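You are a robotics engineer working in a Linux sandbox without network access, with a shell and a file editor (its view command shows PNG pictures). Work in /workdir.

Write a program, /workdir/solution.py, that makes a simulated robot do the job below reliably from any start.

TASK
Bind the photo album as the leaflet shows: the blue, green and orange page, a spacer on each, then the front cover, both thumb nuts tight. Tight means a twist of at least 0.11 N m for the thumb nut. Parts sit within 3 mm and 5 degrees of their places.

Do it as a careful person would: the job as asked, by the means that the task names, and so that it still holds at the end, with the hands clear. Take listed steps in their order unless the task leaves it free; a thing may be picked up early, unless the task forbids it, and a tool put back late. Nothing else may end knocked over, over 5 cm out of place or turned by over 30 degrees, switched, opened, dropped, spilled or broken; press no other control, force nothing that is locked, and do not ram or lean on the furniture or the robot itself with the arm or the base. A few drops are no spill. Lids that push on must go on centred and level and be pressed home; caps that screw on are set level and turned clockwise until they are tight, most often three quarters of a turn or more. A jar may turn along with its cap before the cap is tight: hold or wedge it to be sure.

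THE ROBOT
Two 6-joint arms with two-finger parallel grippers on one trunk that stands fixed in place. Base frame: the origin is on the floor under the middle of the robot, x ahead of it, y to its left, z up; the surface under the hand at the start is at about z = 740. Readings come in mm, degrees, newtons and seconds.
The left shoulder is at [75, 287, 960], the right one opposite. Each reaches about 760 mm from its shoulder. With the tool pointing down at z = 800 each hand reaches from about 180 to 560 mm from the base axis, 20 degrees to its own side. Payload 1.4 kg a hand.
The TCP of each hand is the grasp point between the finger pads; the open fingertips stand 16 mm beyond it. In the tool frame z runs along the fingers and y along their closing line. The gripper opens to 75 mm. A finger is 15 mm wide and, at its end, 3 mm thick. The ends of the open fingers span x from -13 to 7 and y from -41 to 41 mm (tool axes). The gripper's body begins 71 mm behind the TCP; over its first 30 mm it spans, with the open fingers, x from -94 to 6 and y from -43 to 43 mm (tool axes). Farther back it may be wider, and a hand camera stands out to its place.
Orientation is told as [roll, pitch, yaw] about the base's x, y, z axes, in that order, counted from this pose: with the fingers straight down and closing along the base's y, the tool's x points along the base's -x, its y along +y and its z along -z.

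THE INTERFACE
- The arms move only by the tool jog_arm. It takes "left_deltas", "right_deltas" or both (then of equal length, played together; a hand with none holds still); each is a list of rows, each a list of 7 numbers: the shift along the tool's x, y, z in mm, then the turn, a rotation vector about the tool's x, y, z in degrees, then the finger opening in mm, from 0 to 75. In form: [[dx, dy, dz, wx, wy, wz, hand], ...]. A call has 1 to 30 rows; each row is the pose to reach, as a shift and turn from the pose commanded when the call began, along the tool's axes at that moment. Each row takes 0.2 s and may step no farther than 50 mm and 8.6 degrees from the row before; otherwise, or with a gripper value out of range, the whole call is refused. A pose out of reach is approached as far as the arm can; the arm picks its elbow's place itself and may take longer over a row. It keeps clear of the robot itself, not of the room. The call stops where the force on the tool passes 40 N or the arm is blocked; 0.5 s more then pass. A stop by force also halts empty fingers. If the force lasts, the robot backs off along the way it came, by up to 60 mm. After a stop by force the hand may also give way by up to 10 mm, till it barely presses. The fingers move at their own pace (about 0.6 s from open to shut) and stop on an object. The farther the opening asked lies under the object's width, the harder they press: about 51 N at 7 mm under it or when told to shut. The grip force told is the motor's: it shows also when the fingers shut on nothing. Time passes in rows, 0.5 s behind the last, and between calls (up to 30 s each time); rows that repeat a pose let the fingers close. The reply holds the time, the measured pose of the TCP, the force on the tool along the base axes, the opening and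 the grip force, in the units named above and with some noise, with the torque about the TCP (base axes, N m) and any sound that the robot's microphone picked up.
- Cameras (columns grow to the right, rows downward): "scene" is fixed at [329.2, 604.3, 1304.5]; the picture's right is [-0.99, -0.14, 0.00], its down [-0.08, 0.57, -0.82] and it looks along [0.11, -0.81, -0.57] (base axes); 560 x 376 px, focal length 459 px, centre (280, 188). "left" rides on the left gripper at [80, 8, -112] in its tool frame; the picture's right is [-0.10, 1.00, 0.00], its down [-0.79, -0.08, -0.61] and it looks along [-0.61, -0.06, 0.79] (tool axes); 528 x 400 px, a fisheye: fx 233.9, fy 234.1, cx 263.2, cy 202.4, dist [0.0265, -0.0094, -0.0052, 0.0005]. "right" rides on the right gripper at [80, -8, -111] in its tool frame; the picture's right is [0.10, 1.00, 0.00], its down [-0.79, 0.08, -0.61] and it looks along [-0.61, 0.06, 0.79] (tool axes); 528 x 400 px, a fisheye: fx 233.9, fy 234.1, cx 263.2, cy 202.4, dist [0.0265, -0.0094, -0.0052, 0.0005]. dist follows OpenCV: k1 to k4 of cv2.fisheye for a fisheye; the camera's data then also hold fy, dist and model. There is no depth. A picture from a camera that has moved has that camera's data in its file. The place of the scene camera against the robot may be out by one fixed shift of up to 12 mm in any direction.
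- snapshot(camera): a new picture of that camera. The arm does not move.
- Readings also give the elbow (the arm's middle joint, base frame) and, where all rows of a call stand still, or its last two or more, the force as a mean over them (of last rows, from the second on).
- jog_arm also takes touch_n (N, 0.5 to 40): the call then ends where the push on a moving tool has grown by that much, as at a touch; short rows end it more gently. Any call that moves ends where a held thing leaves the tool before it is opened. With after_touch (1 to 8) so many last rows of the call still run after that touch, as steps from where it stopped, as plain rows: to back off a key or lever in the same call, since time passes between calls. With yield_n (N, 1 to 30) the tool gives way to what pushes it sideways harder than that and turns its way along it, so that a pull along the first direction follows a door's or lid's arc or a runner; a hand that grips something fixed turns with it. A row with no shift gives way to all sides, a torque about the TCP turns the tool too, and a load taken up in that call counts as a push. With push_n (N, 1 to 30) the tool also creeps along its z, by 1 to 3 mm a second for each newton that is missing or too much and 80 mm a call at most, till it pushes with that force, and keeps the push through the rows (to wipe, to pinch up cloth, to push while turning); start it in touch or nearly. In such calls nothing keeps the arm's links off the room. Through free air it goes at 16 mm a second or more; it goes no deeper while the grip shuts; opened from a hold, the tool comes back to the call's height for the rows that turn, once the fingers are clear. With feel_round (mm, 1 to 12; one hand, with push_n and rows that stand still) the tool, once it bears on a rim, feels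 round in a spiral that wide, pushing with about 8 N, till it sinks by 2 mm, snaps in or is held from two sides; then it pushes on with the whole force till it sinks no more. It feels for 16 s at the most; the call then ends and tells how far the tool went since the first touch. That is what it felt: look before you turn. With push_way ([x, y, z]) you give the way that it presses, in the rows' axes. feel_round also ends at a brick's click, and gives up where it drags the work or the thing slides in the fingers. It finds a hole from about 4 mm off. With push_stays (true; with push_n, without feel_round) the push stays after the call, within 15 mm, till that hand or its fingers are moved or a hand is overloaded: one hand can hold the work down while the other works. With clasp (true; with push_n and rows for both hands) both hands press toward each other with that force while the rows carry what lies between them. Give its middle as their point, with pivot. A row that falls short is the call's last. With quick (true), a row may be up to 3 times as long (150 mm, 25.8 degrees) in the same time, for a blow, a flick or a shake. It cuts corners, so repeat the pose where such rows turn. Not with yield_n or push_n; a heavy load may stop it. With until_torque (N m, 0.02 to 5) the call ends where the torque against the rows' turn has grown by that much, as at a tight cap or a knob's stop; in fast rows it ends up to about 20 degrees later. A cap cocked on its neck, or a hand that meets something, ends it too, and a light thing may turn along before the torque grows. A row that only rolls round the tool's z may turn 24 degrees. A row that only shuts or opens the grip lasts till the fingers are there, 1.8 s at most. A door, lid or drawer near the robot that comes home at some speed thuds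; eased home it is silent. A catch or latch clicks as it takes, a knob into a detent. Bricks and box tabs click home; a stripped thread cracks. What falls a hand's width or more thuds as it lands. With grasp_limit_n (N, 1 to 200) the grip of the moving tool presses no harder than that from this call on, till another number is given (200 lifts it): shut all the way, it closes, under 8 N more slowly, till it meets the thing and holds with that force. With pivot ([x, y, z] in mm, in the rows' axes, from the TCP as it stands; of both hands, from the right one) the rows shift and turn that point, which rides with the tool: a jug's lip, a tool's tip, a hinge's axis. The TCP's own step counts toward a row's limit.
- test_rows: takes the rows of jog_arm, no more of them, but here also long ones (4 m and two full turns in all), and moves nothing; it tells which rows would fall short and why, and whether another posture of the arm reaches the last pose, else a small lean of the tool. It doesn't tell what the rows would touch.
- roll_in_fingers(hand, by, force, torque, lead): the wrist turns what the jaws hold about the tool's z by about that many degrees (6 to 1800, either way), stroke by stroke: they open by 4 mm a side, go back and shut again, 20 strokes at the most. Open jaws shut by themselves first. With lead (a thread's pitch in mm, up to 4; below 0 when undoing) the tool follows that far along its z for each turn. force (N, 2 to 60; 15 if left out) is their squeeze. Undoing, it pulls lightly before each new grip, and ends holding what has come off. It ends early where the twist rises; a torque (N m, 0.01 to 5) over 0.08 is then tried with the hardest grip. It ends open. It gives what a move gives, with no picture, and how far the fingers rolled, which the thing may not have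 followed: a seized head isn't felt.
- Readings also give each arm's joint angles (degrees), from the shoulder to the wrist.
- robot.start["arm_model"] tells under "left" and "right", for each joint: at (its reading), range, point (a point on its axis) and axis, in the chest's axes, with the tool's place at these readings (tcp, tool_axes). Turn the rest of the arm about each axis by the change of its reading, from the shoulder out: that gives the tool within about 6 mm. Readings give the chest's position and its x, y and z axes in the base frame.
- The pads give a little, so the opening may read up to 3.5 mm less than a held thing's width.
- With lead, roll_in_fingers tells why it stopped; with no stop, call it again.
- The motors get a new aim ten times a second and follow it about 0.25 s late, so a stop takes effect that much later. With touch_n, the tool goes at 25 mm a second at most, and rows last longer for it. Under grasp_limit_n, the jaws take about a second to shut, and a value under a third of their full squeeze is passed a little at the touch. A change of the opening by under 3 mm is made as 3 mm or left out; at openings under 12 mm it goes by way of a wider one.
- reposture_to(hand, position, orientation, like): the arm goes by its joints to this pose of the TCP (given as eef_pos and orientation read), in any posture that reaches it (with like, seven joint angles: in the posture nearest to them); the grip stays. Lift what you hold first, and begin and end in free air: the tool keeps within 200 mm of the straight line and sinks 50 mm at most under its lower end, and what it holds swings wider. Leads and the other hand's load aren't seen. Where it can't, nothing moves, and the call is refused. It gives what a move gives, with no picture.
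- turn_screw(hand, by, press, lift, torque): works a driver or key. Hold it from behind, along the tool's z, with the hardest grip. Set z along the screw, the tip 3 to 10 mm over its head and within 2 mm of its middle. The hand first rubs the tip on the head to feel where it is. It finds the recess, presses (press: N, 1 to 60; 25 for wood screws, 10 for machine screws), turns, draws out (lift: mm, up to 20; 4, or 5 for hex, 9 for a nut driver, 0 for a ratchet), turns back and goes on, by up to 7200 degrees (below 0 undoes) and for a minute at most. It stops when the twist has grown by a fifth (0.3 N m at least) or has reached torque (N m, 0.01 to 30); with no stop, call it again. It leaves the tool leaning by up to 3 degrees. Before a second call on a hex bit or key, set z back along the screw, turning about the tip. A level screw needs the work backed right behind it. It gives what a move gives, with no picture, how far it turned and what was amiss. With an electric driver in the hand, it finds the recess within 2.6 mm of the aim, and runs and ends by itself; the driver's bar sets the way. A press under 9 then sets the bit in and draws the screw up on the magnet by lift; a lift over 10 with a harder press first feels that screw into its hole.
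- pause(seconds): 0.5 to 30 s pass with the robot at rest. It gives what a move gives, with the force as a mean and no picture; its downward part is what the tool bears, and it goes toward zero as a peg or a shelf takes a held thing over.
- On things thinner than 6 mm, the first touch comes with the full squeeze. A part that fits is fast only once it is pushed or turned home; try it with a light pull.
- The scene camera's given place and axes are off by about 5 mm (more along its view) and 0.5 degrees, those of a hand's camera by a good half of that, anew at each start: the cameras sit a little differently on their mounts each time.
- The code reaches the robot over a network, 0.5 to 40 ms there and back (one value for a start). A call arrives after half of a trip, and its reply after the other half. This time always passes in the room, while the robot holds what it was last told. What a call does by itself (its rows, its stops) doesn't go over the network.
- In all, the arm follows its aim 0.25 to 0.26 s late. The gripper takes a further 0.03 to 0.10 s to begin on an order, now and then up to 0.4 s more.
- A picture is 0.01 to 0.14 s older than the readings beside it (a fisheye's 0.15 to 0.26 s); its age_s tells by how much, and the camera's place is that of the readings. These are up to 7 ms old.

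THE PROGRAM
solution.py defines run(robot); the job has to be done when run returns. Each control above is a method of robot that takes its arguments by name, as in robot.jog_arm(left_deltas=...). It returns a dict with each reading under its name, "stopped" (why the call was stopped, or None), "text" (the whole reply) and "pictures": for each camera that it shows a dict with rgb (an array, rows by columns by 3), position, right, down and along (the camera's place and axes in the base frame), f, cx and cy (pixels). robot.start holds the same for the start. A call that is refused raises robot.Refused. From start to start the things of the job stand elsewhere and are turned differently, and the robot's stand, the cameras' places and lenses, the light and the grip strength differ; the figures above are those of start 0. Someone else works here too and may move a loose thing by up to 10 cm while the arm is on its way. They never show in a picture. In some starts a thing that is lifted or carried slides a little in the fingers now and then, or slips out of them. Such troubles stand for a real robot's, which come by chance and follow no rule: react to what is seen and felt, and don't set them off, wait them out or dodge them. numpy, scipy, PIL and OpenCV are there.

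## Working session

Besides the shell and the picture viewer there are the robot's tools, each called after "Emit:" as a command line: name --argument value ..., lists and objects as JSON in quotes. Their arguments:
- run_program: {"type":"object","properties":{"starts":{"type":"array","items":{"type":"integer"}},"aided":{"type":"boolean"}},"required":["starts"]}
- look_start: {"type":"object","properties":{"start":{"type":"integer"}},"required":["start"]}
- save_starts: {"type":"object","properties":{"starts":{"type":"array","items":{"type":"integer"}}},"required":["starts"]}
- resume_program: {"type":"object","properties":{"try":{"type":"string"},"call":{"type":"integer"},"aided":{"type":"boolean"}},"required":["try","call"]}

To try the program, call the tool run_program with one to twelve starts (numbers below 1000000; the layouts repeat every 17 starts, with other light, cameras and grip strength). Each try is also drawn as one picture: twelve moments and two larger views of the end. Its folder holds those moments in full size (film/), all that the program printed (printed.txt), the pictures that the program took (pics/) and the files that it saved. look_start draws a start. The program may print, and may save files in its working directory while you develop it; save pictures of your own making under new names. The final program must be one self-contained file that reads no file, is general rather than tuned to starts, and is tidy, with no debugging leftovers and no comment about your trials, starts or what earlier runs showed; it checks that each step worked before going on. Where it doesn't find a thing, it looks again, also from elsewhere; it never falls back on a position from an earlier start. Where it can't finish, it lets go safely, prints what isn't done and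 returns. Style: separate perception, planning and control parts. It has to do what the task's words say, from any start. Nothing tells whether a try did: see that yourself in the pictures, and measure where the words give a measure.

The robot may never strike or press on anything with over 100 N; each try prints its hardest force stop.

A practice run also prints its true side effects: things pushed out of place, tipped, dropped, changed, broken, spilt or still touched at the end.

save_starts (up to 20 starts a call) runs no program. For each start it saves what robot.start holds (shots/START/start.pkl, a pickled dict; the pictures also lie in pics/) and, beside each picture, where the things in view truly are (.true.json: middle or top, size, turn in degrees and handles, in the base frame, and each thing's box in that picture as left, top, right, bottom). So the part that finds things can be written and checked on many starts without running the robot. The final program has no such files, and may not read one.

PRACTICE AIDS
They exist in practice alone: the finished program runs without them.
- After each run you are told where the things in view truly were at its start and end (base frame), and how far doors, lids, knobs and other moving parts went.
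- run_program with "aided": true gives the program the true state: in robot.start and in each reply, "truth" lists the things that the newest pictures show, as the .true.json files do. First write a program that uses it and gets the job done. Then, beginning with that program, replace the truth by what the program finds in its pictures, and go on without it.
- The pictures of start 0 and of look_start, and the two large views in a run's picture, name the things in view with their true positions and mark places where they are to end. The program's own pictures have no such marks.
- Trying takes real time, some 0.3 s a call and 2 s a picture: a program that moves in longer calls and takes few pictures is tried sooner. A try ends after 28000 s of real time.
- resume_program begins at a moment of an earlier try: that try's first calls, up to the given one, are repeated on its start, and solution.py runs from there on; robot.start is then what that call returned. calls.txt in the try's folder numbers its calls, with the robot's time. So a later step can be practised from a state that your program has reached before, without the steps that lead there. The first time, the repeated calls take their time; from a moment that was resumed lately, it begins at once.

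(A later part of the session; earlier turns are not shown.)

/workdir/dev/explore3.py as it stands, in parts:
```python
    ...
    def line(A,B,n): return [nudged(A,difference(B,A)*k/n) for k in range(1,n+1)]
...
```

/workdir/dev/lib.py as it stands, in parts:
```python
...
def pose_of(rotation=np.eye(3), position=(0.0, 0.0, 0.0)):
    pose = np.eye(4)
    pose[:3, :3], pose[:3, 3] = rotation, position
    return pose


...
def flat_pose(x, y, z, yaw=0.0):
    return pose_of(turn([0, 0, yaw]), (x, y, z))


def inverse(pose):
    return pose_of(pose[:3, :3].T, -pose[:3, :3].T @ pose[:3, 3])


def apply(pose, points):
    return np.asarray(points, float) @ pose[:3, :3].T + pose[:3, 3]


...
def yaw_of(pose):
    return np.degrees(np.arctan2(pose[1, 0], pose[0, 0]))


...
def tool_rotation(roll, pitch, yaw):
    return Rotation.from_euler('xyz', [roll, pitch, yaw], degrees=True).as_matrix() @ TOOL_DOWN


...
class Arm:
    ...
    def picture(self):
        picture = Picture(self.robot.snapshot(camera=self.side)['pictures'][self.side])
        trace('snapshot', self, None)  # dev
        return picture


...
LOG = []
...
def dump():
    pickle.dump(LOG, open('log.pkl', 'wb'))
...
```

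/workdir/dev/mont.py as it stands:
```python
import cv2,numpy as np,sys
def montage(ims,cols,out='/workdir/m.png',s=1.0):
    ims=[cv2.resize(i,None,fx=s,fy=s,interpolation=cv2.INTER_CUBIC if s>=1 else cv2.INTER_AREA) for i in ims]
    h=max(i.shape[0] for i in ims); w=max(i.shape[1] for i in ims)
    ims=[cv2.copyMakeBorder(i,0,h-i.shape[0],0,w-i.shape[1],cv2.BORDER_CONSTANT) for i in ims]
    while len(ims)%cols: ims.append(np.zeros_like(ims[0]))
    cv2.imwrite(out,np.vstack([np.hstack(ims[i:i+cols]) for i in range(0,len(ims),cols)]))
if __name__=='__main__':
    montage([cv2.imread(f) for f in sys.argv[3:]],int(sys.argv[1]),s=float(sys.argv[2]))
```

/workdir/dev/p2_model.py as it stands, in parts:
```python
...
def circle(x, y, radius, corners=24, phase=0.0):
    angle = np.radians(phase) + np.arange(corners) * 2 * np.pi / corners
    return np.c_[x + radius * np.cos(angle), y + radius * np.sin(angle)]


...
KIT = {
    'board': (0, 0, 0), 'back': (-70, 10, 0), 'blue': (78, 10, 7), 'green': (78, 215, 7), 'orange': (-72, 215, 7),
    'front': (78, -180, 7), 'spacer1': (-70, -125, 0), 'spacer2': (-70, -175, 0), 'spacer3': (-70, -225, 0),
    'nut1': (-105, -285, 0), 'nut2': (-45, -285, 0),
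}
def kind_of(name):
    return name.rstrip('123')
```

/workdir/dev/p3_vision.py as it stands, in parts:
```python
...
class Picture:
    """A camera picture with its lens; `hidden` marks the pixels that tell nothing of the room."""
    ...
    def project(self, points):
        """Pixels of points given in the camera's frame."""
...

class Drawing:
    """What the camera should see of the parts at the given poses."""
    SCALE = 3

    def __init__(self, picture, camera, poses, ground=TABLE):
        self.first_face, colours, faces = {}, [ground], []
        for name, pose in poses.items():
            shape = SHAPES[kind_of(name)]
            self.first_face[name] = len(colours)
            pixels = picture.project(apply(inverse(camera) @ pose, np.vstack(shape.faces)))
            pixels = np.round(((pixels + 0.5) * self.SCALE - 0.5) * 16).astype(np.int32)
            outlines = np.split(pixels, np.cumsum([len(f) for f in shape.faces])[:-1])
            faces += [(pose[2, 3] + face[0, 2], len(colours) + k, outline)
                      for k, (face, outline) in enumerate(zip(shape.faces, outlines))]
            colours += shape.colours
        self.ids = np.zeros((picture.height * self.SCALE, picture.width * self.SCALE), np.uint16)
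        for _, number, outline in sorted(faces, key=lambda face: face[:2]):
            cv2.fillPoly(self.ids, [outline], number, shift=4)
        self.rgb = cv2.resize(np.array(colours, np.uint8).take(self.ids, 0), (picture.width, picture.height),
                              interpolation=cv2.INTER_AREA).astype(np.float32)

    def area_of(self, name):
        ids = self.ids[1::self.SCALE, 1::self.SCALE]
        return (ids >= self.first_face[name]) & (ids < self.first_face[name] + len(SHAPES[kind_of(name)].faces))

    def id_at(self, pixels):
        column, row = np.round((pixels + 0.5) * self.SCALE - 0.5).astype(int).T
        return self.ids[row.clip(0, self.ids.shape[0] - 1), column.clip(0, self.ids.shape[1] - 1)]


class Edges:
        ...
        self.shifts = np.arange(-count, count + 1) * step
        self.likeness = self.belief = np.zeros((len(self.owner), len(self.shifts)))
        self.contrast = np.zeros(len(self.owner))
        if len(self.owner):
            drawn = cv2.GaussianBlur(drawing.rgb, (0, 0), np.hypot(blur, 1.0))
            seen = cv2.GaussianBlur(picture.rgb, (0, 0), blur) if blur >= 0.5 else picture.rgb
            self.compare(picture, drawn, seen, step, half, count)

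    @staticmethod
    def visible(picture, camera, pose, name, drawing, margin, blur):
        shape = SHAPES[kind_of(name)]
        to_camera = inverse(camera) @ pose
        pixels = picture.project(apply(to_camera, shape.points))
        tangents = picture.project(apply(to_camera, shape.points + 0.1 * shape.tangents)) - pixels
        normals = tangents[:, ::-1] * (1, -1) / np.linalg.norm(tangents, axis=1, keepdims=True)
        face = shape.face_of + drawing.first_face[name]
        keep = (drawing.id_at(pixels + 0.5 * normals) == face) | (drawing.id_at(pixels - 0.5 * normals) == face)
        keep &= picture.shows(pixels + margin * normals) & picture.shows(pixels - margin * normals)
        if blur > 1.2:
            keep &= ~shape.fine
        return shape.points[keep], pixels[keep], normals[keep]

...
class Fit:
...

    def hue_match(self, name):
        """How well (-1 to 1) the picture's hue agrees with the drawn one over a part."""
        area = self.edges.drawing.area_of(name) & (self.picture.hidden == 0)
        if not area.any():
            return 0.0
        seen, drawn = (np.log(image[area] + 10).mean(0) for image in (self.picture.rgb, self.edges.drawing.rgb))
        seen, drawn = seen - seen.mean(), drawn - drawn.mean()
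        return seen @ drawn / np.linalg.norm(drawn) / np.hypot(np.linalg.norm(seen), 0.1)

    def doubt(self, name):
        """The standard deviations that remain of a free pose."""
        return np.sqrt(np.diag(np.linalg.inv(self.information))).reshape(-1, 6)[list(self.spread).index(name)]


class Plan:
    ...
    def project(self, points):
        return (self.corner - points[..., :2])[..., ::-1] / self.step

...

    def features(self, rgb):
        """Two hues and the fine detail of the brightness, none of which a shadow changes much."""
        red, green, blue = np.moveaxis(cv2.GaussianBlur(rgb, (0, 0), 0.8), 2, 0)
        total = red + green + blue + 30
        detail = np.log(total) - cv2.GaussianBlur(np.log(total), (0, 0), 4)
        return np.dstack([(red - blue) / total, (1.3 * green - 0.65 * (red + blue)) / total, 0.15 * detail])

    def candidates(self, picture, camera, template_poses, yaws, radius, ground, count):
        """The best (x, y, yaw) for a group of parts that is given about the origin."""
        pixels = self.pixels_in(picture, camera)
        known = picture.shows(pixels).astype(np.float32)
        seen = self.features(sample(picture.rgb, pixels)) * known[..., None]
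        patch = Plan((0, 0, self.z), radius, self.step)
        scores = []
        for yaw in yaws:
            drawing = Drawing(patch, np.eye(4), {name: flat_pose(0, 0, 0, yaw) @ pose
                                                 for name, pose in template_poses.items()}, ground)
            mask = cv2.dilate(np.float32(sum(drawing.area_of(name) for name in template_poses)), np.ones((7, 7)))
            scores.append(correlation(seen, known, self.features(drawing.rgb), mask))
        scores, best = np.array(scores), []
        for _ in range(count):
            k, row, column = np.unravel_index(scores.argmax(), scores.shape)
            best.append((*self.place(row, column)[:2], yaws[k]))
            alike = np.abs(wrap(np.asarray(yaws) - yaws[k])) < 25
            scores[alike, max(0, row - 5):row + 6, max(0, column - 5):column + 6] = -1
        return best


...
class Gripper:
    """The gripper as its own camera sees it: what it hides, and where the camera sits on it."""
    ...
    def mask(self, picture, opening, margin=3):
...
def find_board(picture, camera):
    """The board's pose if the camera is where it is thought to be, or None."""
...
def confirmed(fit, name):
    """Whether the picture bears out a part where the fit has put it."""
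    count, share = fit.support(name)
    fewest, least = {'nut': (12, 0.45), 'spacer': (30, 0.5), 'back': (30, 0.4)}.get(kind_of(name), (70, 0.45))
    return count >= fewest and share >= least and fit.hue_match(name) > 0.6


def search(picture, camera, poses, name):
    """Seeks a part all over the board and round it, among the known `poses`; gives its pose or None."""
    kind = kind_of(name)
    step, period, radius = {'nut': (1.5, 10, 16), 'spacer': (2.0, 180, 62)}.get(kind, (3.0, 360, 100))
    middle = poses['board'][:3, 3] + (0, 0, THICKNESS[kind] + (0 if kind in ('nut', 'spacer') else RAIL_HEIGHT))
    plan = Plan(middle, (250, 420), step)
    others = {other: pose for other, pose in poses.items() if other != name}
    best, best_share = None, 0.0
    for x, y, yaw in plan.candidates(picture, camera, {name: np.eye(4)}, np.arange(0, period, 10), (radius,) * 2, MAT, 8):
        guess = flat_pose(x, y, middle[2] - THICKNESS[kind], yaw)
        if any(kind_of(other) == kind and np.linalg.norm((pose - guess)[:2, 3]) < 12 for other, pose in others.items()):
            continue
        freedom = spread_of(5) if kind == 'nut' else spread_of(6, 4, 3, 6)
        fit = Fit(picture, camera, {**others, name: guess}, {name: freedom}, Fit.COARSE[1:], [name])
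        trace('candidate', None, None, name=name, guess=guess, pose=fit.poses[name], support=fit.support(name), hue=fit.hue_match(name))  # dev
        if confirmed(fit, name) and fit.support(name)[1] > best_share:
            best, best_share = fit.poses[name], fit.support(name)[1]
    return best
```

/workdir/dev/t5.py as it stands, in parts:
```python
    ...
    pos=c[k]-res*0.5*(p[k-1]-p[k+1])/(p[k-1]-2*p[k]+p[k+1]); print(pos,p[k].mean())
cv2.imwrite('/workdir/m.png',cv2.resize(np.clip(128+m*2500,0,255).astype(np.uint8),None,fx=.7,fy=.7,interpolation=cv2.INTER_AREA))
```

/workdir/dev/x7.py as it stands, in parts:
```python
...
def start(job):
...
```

```bash
cd /workdir/dev; python - <<'PYEOF'
s=open('p3_vision.py').read()
a=s.index("    def hue_match(self, name):"); b=s.index("    def doubt(self, name):")
s=s[:a]+'''    def resemblance(self, name):
        """How well (-1 to 1) the hues of picture and drawing agree on a part, and in their pattern round it."""
        area, shown = self.edges.drawing.area_of(name), self.picture.hidden == 0
        if not (area & shown).any():
            return 0.0, 0.0
        seen, drawn = (hues(image) for image in (self.picture.rgb, self.edges.drawing.rgb))
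        around = shown & (cv2.distanceTransform(np.uint8(~area), cv2.DIST_L2, 3) < 2 + 0.2 * np.sqrt(area.sum()))
        on_part = cosine(seen[area & shown].mean(0), drawn[area & shown].mean(0), 0.03)
        pattern = cosine(seen[around] - seen[around].mean(0), drawn[around] - drawn[around].mean(0), 0.01)
        return on_part, pattern

'''+s[b:]
s=s.replace('''class Drawing:''','''def hues(rgb):
    """Red against blue and green against both, which a shadow does not change much."""
    red, green, blue = np.moveaxis(cv2.GaussianBlur(rgb, (0, 0), 0.8), 2, 0)
    return np.dstack([red - blue, 1.3 * green - 0.65 * (red + blue)]) / (red + green + blue + 30)[..., None]


def cosine(seen, drawn, noise):
    return np.mean(seen * drawn) / np.sqrt((np.mean(seen ** 2) + noise ** 2) * (np.mean(drawn ** 2) + noise ** 2))


class Drawing:''')
a=s.index("    def features(self, rgb):"); b=s.index("    def candidates(")
s=s[:a]+'''    @staticmethod
    def features(rgb):
        brightness = np.log(cv2.GaussianBlur(rgb.sum(2), (0, 0), 0.8) + 30)
        return np.dstack([hues(rgb), 0.15 * (brightness - cv2.GaussianBlur(brightness, (0, 0), 4))])

'''+s[b:]
s=s.replace("hue=fit.hue_match(name)","hue=fit.resemblance(name)").replace("fit.hue_match(name) > 0.6","fit.resemblance(name)[0] > 0.6")
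open('p3_vision.py','w').write(s)
PYEOF
cat > t15.py <<'PYEOF'
from load import *
import json
NAMES={'album page':'page','album spacer':'spacer','thumb nut':'nut','front cover':'front','back cover':'back'}
R=[]
def tryall(pic,cam,Bt,truth,tag):
    for n in('back','blue','green','orange','front','spacer1','nut1'):
        LOG.clear(); search(pic,cam,{'board':Bt},n)
        for e in LOG:
            d=min(np.linalg.norm(np.array(t[:2])-e['pose'][:2,3]) for t in truth[kind_of(n)])
            u=pic.project(apply(inverse(cam),e['pose'][:3,3]))
            R.append((tag,kind_of(n),d,*e['support'],*e['hue'],np.linalg.norm(cam[:3,3]-e['pose'][:3,3]),(inverse(Bt)@e['pose'])[:3,3],yaw_of(e['pose'])))
if sys.argv[1]=='a':
  for st in range(0,17,2):
    S=pickle.load(open(f'/workdir/shots/{st}/start.pkl','rb'))
    th=[t for c in('scene','left','right') for t in json.load(open(f'/workdir/shots/{st}/pics/000_{c}.true.json'))['things']]
    bc=[t for t in th if 'board' in t['name']][0]['centre']; Bt=flat_pose(bc[0],bc[1],749)
    truth={k:[apply(Bt,KIT[k])] for k in('back','blue','green','orange')}
    for k in('front','spacer','nut'): truth[k]=[x['centre'] for x in th if NAMES.get(x['name'])==k]
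    for c in('left','right'):
        pic=Picture(S['pictures'][c]); rd=pose_of(tool_rotation(*S[c+'_orientation']),S[c+'_eef_pos'])
        g=Gripper(inverse(rd)@pic.told_pose); g.mask(pic,75,8)
        B=find_board(pic,pic.told_pose)
        tryall(pic,Bt@inverse(B)@pic.told_pose,Bt,truth,(st,c))
else:
  D=pickle.load(open('D.pkl','rb'))
  for k,d in enumerate(D[::5]):
    pic=Picture(d['p']); r=d['r']; c=d['c']; rd=pose_of(tool_rotation(*r[c+'_orientation']),r[c+'_eef_pos'])
    Gripper(inverse(rd)@pic.told_pose).mask(pic,r[c+'_opening'],8); Bt=d['B']
    truth={}
    for n in KIT: truth.setdefault(kind_of(n),[]).append(apply(Bt,KIT[n]))
    tryall(pic,d['cam'],Bt,truth,(d['s'],d['i']))
pickle.dump(R,open(f'/tmp/R{sys.argv[1]}.pkl','wb'))
PYEOF
(python t15.py a & sleep 3; python t15.py b; wait); cat > t16.py <<'PYEOF'
import pickle,numpy as np,matplotlib; matplotlib.use('Agg'); import matplotlib.pyplot as plt
R=pickle.load(open('/tmp/Ra.pkl','rb'))+pickle.load(open('/tmp/Rb.pkl','rb'))
fig,ax=plt.subplots(2,4,figsize=(16,8))
for a,k in zip(ax.ravel(),('back','blue','green','orange','front','spacer','nut')):
    few={'nut':12,'spacer':30,'back':30}.get(k,70)
    r=[x for x in R if x[1]==k and x[3]>=few and x[5]>0.6]
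    for x in r: a.plot(x[4],x[6],'.' if x[7]>300 else 'o',color='g' if x[2]<5 else 'y' if x[2]<12 else 'r',ms=4)
    a.set_title(k); a.grid(); a.set_xlim(0,1); a.set_ylim(0,1)
plt.tight_layout(); plt.savefig('/workdir/m.png',dpi=90)
PYEOF
python t16.py
```

```text
Traceback (most recent call last):
  File "/workdir/dev/t16.py", line 1, in <module>
    import pickle,numpy as np,matplotlib; matplotlib.use('Agg'); import matplotlib.pyplot as plt
    ^^^^^^^^^^^^^^^^^^^^^^^^^^^^^^^^^^^^
ModuleNotFoundError: No module named 'matplotlib'
```

View /workdir/m.png

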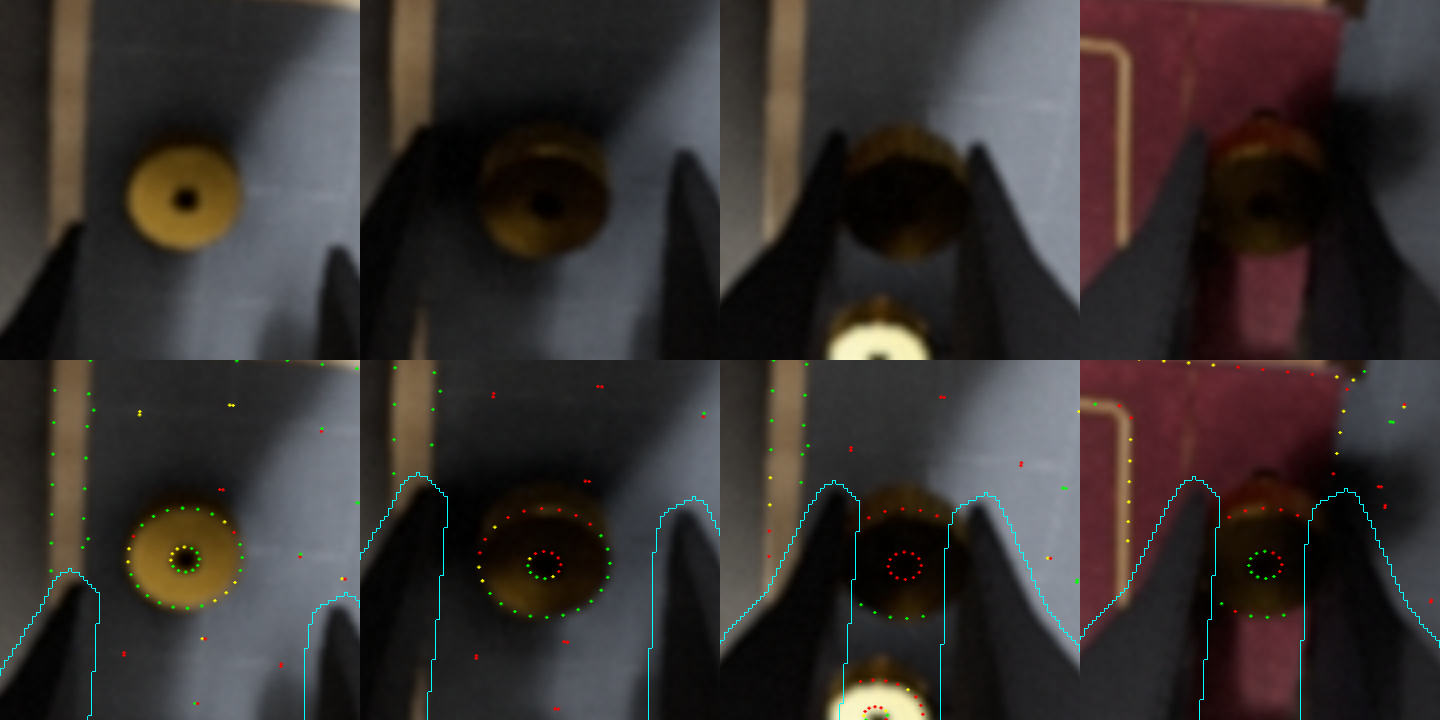

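```bash
cd /workdir/dev; cat > t16.py <<'PYEOF'
import pickle,numpy as np,cv2
from mont import montage
R=pickle.load(open('/tmp/Ra.pkl','rb'))+pickle.load(open('/tmp/Rb.pkl','rb'))
ims=[]
for k in('back','blue','green','orange','front','spacer','nut'):
    few={'nut':12,'spacer':30,'back':30}.get(k,70)
    im=np.full((340,340,3),255,np.uint8)
    for g in range(0,11): cv2.line(im,(g*33,0),(g*33,339),(200,)*3 if g%5 else (100,)*3); cv2.line(im,(0,g*33),(339,g*33),(200,)*3 if g%5 else (100,)*3)
    for x in R:
        if x[1]==k and x[3]>=few and x[5]>0.6:
            cv2.circle(im,(int(x[4]*330),int(330-x[6]*330)),2 if x[7]>300 else 4,(0,160,0) if x[2]<5 else (0,200,220) if x[2]<12 else (0,0,255),-1)
    cv2.putText(im,k,(5,15),0,.6,(0,0,0)); ims.append(im)
montage(ims,4)
PYEOF
python t16.py && echo ok
```

```text
ok
```

View /workdir/m.png

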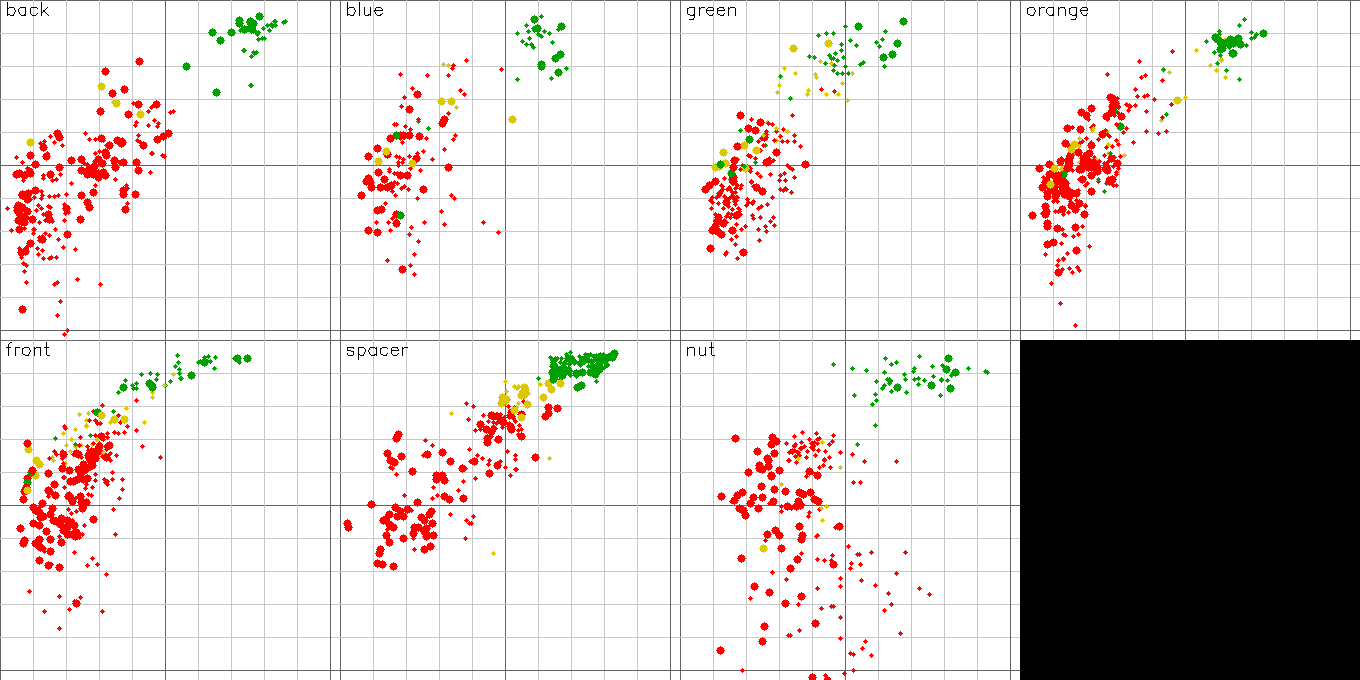

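```bash
cd /workdir/dev; ls -la; wc -l p*.py; cat p1_geom.py p2_model.py
```

```text
total 241876
drwxr-xr-x 2 agent agent      4096 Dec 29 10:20 .
drwxr-xr-x 7 agent agent      4096 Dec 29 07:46 ..
-rw-r--r-- 1 agent agent  71487207 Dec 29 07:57 D.pkl
-rw-r--r-- 1 agent agent 175759268 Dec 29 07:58 G.pkl
-rw-r--r-- 1 agent agent      2691 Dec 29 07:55 ba.py
-rw-r--r-- 1 agent agent       455 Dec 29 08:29 build.py
-rw-r--r-- 1 agent agent      2518 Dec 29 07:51 explore1.py
-rw-r--r-- 1 agent agent      1562 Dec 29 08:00 explore2.py
-rw-r--r-- 1 agent agent      2334 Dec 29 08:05 explore3.py
-rw-r--r-- 1 agent agent      1489 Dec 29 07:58 fing.py
-rw-r--r-- 1 agent agent      3251 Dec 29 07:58 fing2.py
-rw-r--r-- 1 agent agent    124976 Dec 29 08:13 fr.pkl
-rw-r--r-- 1 agent agent      1633 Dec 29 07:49 geo0.py
-rw-r--r-- 1 agent agent     47473 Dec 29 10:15 lib.py
-rw-r--r-- 1 agent agent      1746 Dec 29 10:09 load.py
-rw-r--r-- 1 agent agent       613 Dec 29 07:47 mont.py
-rw-r--r-- 1 agent agent      1787 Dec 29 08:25 p1_geom.py
-rw-r--r-- 1 agent agent      7570 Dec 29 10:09 p2_model.py
-rw-r--r-- 1 agent agent     23867 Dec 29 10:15 p3_vision.py
-rw-r--r-- 1 agent agent      4370 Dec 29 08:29 p4_kin.py
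-rw-r--r-- 1 agent agent      2231 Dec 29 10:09 p5_plan.py
-rw-r--r-- 1 agent agent      4988 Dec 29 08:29 p6_arm.py
-rw-r--r-- 1 agent agent       200 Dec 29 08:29 p7_job.py
-rw-r--r-- 1 agent agent       894 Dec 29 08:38 see.py
-rw-r--r-- 1 agent agent       599 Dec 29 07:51 t1.py
-rw-r--r-- 1 agent agent      1253 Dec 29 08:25 t10.py
-rw-r--r-- 1 agent agent       424 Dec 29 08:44 t11.py
-rw-r--r-- 1 agent agent       700 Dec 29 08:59 t12.py
-rw-r--r-- 1 agent agent       761 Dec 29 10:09 t13.py
-rw-r--r-- 1 agent agent      1692 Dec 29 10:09 t14.py
-rw-r--r-- 1 agent agent      1893 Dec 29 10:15 t15.py
-rw-r--r-- 1 agent agent       734 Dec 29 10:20 t16.py
-rw-r--r-- 1 agent agent       287 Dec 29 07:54 t2.py
-rw-r--r-- 1 agent agent       931 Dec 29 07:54 t3.py
-rw-r--r-- 1 agent agent       582 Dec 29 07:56 t4.py
-rw-r--r-- 1 agent agent      1173 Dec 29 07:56 t5.py
-rw-r--r-- 1 agent agent       519 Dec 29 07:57 t6.py
-rw-r--r-- 1 agent agent      1599 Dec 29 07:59 t7.py
-rw-r--r-- 1 agent agent      2268 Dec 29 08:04 t8.py
-rw-r--r-- 1 agent agent      1502 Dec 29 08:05 t9.py
-rw-r--r-- 1 agent agent      2458 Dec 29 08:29 trace.py
-rw-r--r-- 1 agent agent      5340 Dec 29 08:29 x1.py
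-rw-r--r-- 1 agent agent      5695 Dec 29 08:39 x2.py
-rw-r--r-- 1 agent agent      6537 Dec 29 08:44 x3.py
-rw-r--r-- 1 agent agent      6334 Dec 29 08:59 x4.py
-rw-r--r-- 1 agent agent      6611 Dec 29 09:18 x5.py
-rw-r--r-- 1 agent agent      6653 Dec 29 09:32 x6.py
-rw-r--r-- 1 agent agent      7104 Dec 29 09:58 x7.py
-rw-r--r-- 1 agent agent      5069 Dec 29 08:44 xlib.py
-rw-r--r-- 1 agent agent      5491 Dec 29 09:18 xlib2.py
   68 p1_geom.py
  170 p2_model.py
  423 p3_vision.py
   87 p4_kin.py
   49 p5_plan.py
  111 p6_arm.py
    6 p7_job.py
  914 total
import numpy as np
import cv2
from scipy.spatial.transform import Rotation


# ======================================================================
# Geometry helpers (poses are 4 x 4 matrices, mm and degrees)
# ======================================================================

def pose_of(rotation=np.eye(3), position=(0.0, 0.0, 0.0)):
    pose = np.eye(4)
    pose[:3, :3], pose[:3, 3] = rotation, position
    return pose


def turn(rotvec):
    return cv2.Rodrigues(np.radians(np.array(rotvec, float)))[0]


def rotvec_of(rotation):
    return Rotation.from_matrix(rotation[:3, :3]).as_rotvec(degrees=True)


def flat_pose(x, y, z, yaw=0.0):
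    return pose_of(turn([0, 0, yaw]), (x, y, z))


def inverse(pose):
    return pose_of(pose[:3, :3].T, -pose[:3, :3].T @ pose[:3, 3])


def apply(pose, points):
    return np.asarray(points, float) @ pose[:3, :3].T + pose[:3, 3]


def nudged(pose, step):
    """The pose shifted by step[:3] and turned about its own origin by step[3:] (outer axes)."""
    return pose_of(turn(step[3:]) @ pose[:3, :3], pose[:3, 3] + step[:3])


def difference(pose, origin):
    """The step for which nudged(origin, step) is pose."""
    return np.r_[pose[:3, 3] - origin[:3, 3], rotvec_of(pose[:3, :3] @ origin[:3, :3].T)]


def shifted(pose, x=0.0, y=0.0, z=0.0):
    return pose_of(pose[:3, :3], pose[:3, 3] + (x, y, z))


def yaw_of(pose):
    return np.degrees(np.arctan2(pose[1, 0], pose[0, 0]))


def tilt_of(pose):
    return np.degrees(np.arccos(min(1.0, abs(pose[2, 2]))))


def wrap(angle, period=360.0):
    return (angle + period / 2) % period - period / 2


TOOL_DOWN = np.diag([-1.0, 1.0, -1.0])


def tool_rotation(roll, pitch, yaw):
    return Rotation.from_euler('xyz', [roll, pitch, yaw], degrees=True).as_matrix() @ TOOL_DOWN


# ======================================================================
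# The kit: shapes and colours. A part's frame lies in the middle of its
# underside, x away from the robot and y towards the bound edge.
# ======================================================================

MAT_Z = 749.0
POST_X = 33.0
POST_TOP = 52.0
THICKNESS = {'back': 4, 'blue': 3, 'green': 3, 'orange': 3, 'front': 4, 'spacer': 9, 'nut': 12}
RAIL_SIZE, RAIL_HEIGHT = (70, 8), 7.0
RAILS = [(x, y + offset) for x, y in ((78, 10), (78, 215), (-72, 215), (78, -180)) for offset in (40, -45)]

MAT, GRID, RIM, TABLE = (112, 118, 132), (134, 140, 152), (220, 195, 150), (85, 83, 83)
MAROON, CREAM, WOOD = (115, 35, 45), (245, 242, 228), (195, 155, 105)
BLOCK, BRASS, DULL_BRASS, GOLD = (120, 82, 60), (175, 125, 30), (110, 75, 15), (220, 185, 100)
KNOB, WHITE, DARK = (220, 210, 198), (235, 232, 228), (22, 18, 18)
BLUE, GREEN, ORANGE = (58, 112, 178), (78, 145, 70), (205, 120, 48)


def rectangle(x, y, size_x, size_y):
    return np.array([(-1, -1), (1, -1), (1, 1), (-1, 1)]) * (size_x / 2, size_y / 2) + (x, y)


def circle(x, y, radius, corners=24, phase=0.0):
    angle = np.radians(phase) + np.arange(corners) * 2 * np.pi / corners
    return np.c_[x + radius * np.cos(angle), y + radius * np.sin(angle)]


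def rounded_square(x, y, side, radius):
    arc = circle(0, 0, radius)
    signs = [(1, 1), (-1, 1), (-1, -1), (1, -1)]
    return np.vstack([np.roll(arc, -6 * k, 0)[:7] + np.multiply(s, side / 2 - radius) + (x, y)
                      for k, s in enumerate(signs)])


def heart(x, y, width):
    t = np.linspace(0, 2 * np.pi, 40, endpoint=False)
    up = 13 * np.cos(t) - 5 * np.cos(2 * t) - 2 * np.cos(3 * t) - np.cos(4 * t)
    return np.c_[up, 16 * np.sin(t) ** 3] * width / 32 + (x, y)


def along_outline(outline, spacing, offset):
    """Points along a closed outline, about `spacing` apart, with their directions."""
    points, directions = [], []
    for a, b in zip(outline, np.roll(outline, -1, 0)):
        length = np.linalg.norm(b - a)
        count = max(1, round(length / spacing))
        points.append(a + np.outer((np.arange(count) + offset) / count, b - a))
        directions.append(np.tile((b - a) / length, (count, 1)))
    return np.vstack(points), np.vstack(directions)


class Shape:
    """A solid as a pile of flat coloured faces, with sample points on the edges worth tracking."""

    def __init__(self, shiny=False):
        self.shiny, self.faces, self.colours = shiny, [], []
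        self.points, self.tangents = np.zeros((0, 3)), np.zeros((0, 3))
        self.face_of, self.fine = np.zeros(0, int), np.zeros(0, bool)

    def face(self, outline, z, colour, spacing=None, fine=False):
        corners = along_outline(outline, 8.0, 0.0)[0]
        if spacing:
            points, tangents = along_outline(outline, spacing, 0.5)
            every = max(1, round(spacing / np.linalg.norm(np.diff(points, axis=0), axis=1).mean()))
            points, tangents = points[::every], tangents[::every]
            count = len(points)
            self.points = np.vstack([self.points, np.c_[points, np.full(count, z)]])
            self.tangents = np.vstack([self.tangents, np.c_[tangents, np.zeros(count)]])
            self.face_of = np.r_[self.face_of, np.full(count, len(self.faces))]
            self.fine = np.r_[self.fine, np.full(count, fine)]
        self.faces.append(np.c_[corners, np.full(len(corners), z)])
        self.colours.append(colour)

    def prism(self, outline, foot, top, colour, side=None, spacing=None, fine=False):
        side = np.multiply(colour, 0.75) if side is None else side
        for z in np.linspace(foot, top, int(np.ceil((top - foot) / 1.5)), endpoint=False):
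            self.face(outline, z, side)
        self.face(outline, top, colour, spacing, fine)


def board_shape():
    shape = Shape()
    shape.prism(rectangle(0, 0, 290, 620), -9, -1, RIM, spacing=6)
    shape.face(rectangle(0, 0, 278, 608), 0, MAT, spacing=6)
    for k in range(-5, 6):
        shape.face(rectangle(25.4 * k, 0, 0.6, 606), 0.01, GRID, spacing=16, fine=True)
    for k in range(-11, 12):
        shape.face(rectangle(0, 25.4 * k, 276, 0.6), 0.01, GRID, spacing=16, fine=True)
    for sx in (-1, 1):
        for sy in (-1, 1):
            corner = np.array([(37.5, 75.5), (55.5, 75.5), (55.5, 57.5), (63.5, 57.5), (63.5, 83.5), (37.5, 83.5)])
            shape.prism(corner * (sx, sy) + (-70, 10), 0, 3, BLOCK, spacing=4, fine=True)
    for x, y in RAILS:
        shape.prism(rectangle(x, y, *RAIL_SIZE), 0, RAIL_HEIGHT, BLOCK, spacing=4, fine=True)
    return shape


def back_shape():
    shape = Shape()
    shape.prism(rectangle(0, 0, 110, 150), 0, 4, MAROON, spacing=4)
    shape.face(rectangle(0, -11, 100.6, 118.8), 4.02, CREAM, spacing=4)
    for x in (-POST_X, POST_X):
        shape.prism(circle(x, 64, 2.5, 12), 4, POST_TOP, BRASS, side=BRASS)
    return shape


def page_shape(colour, photos, knob):
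    shape = Shape()
    shape.prism(rectangle(0, 0, 106, 146), 0, 3, colour, spacing=4)
    for x in (-POST_X, POST_X):
        shape.face(circle(x, 64, 3.0), 3.02, DARK, spacing=1.5, fine=True)
    for y in np.linspace(38.1, -61.6, 14):
        shape.face(circle(-42.55, y + 0.08, 1.4, 12), 3.02, WHITE, spacing=2.2, fine=True)
    for x in (-10.6, -19.2, -27.8):
        shape.face(rectangle(x, -42.4, 1.0, 38.5), 3.02, WHITE, spacing=8, fine=True)
    for x, y, size_x, size_y, tint in ((26.5, 24, 34.2, 40.1, photos[0]), (26, -34.2, 44.2, 62.3, photos[1])):
        shape.face(rectangle(x, y, size_x, size_y), 3.02, WHITE, spacing=6, fine=True)
        shape.face(rectangle(x, y, size_x - 2, size_y - 2), 3.04, tint)
    shape.prism(knob, 3, 12, KNOB, side=(140, 105, 70), spacing=3)
    return shape


def front_shape():
    shape = Shape()
    shape.prism(rectangle(0, 0, 110, 150), 0, 4, MAROON, spacing=4)
    for x in (-POST_X, POST_X):
        shape.face(circle(x, 64, 3.0), 4.02, DARK, spacing=1.5, fine=True)
    shape.face(rectangle(0, -13.7, 93, 108.5), 4.02, GOLD, spacing=4, fine=True)
    shape.face(rectangle(0, -13.7, 91, 106.5), 4.04, MAROON)
    shape.prism(heart(8.5, -8, 38), 4, 15, (225, 190, 145), side=(130, 90, 50), spacing=3)
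    return shape


def spacer_shape():
    shape = Shape()
    shape.prism(rectangle(0, 0, 106, 18), 0, 9, WOOD, side=(90, 65, 40), spacing=3)
    for x in (-POST_X, POST_X):
        shape.face(circle(x, 0, 3.0), 9.02, DARK, spacing=1.5, fine=True)
    return shape


def nut_shape():
    shape = Shape(shiny=True)
    shape.face(circle(0, 0, 10), 0, DULL_BRASS, spacing=2.5)
    shape.prism(circle(0, 0, 10), 1.5, 12, BRASS, side=DULL_BRASS, spacing=2.5)
    shape.face(circle(0, 0, 2.5), 12.02, DARK, spacing=1.3, fine=True)
    return shape


SHAPES = {
    'board': board_shape(), 'back': back_shape(), 'front': front_shape(),
    'blue': page_shape(BLUE, ((90, 120, 135), (160, 200, 215)), circle(-12, -4, 13)),
    'green': page_shape(GREEN, ((80, 95, 80), (100, 125, 125)), rounded_square(-12, -4, 24.5, 4)),
    'orange': page_shape(ORANGE, ((130, 170, 110), (95, 45, 55)), circle(-12, -4, 15, 6, 30)),
    'spacer': spacer_shape(), 'nut': nut_shape(),
}

# Where the kit is laid out on the board, in the board's frame.
KIT = {
    'board': (0, 0, 0), 'back': (-70, 10, 0), 'blue': (78, 10, 7), 'green': (78, 215, 7), 'orange': (-72, 215, 7),
    'front': (78, -180, 7), 'spacer1': (-70, -125, 0), 'spacer2': (-70, -175, 0), 'spacer3': (-70, -225, 0),
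    'nut1': (-105, -285, 0), 'nut2': (-45, -285, 0),
}


def kind_of(name):
    return name.rstrip('123')
```

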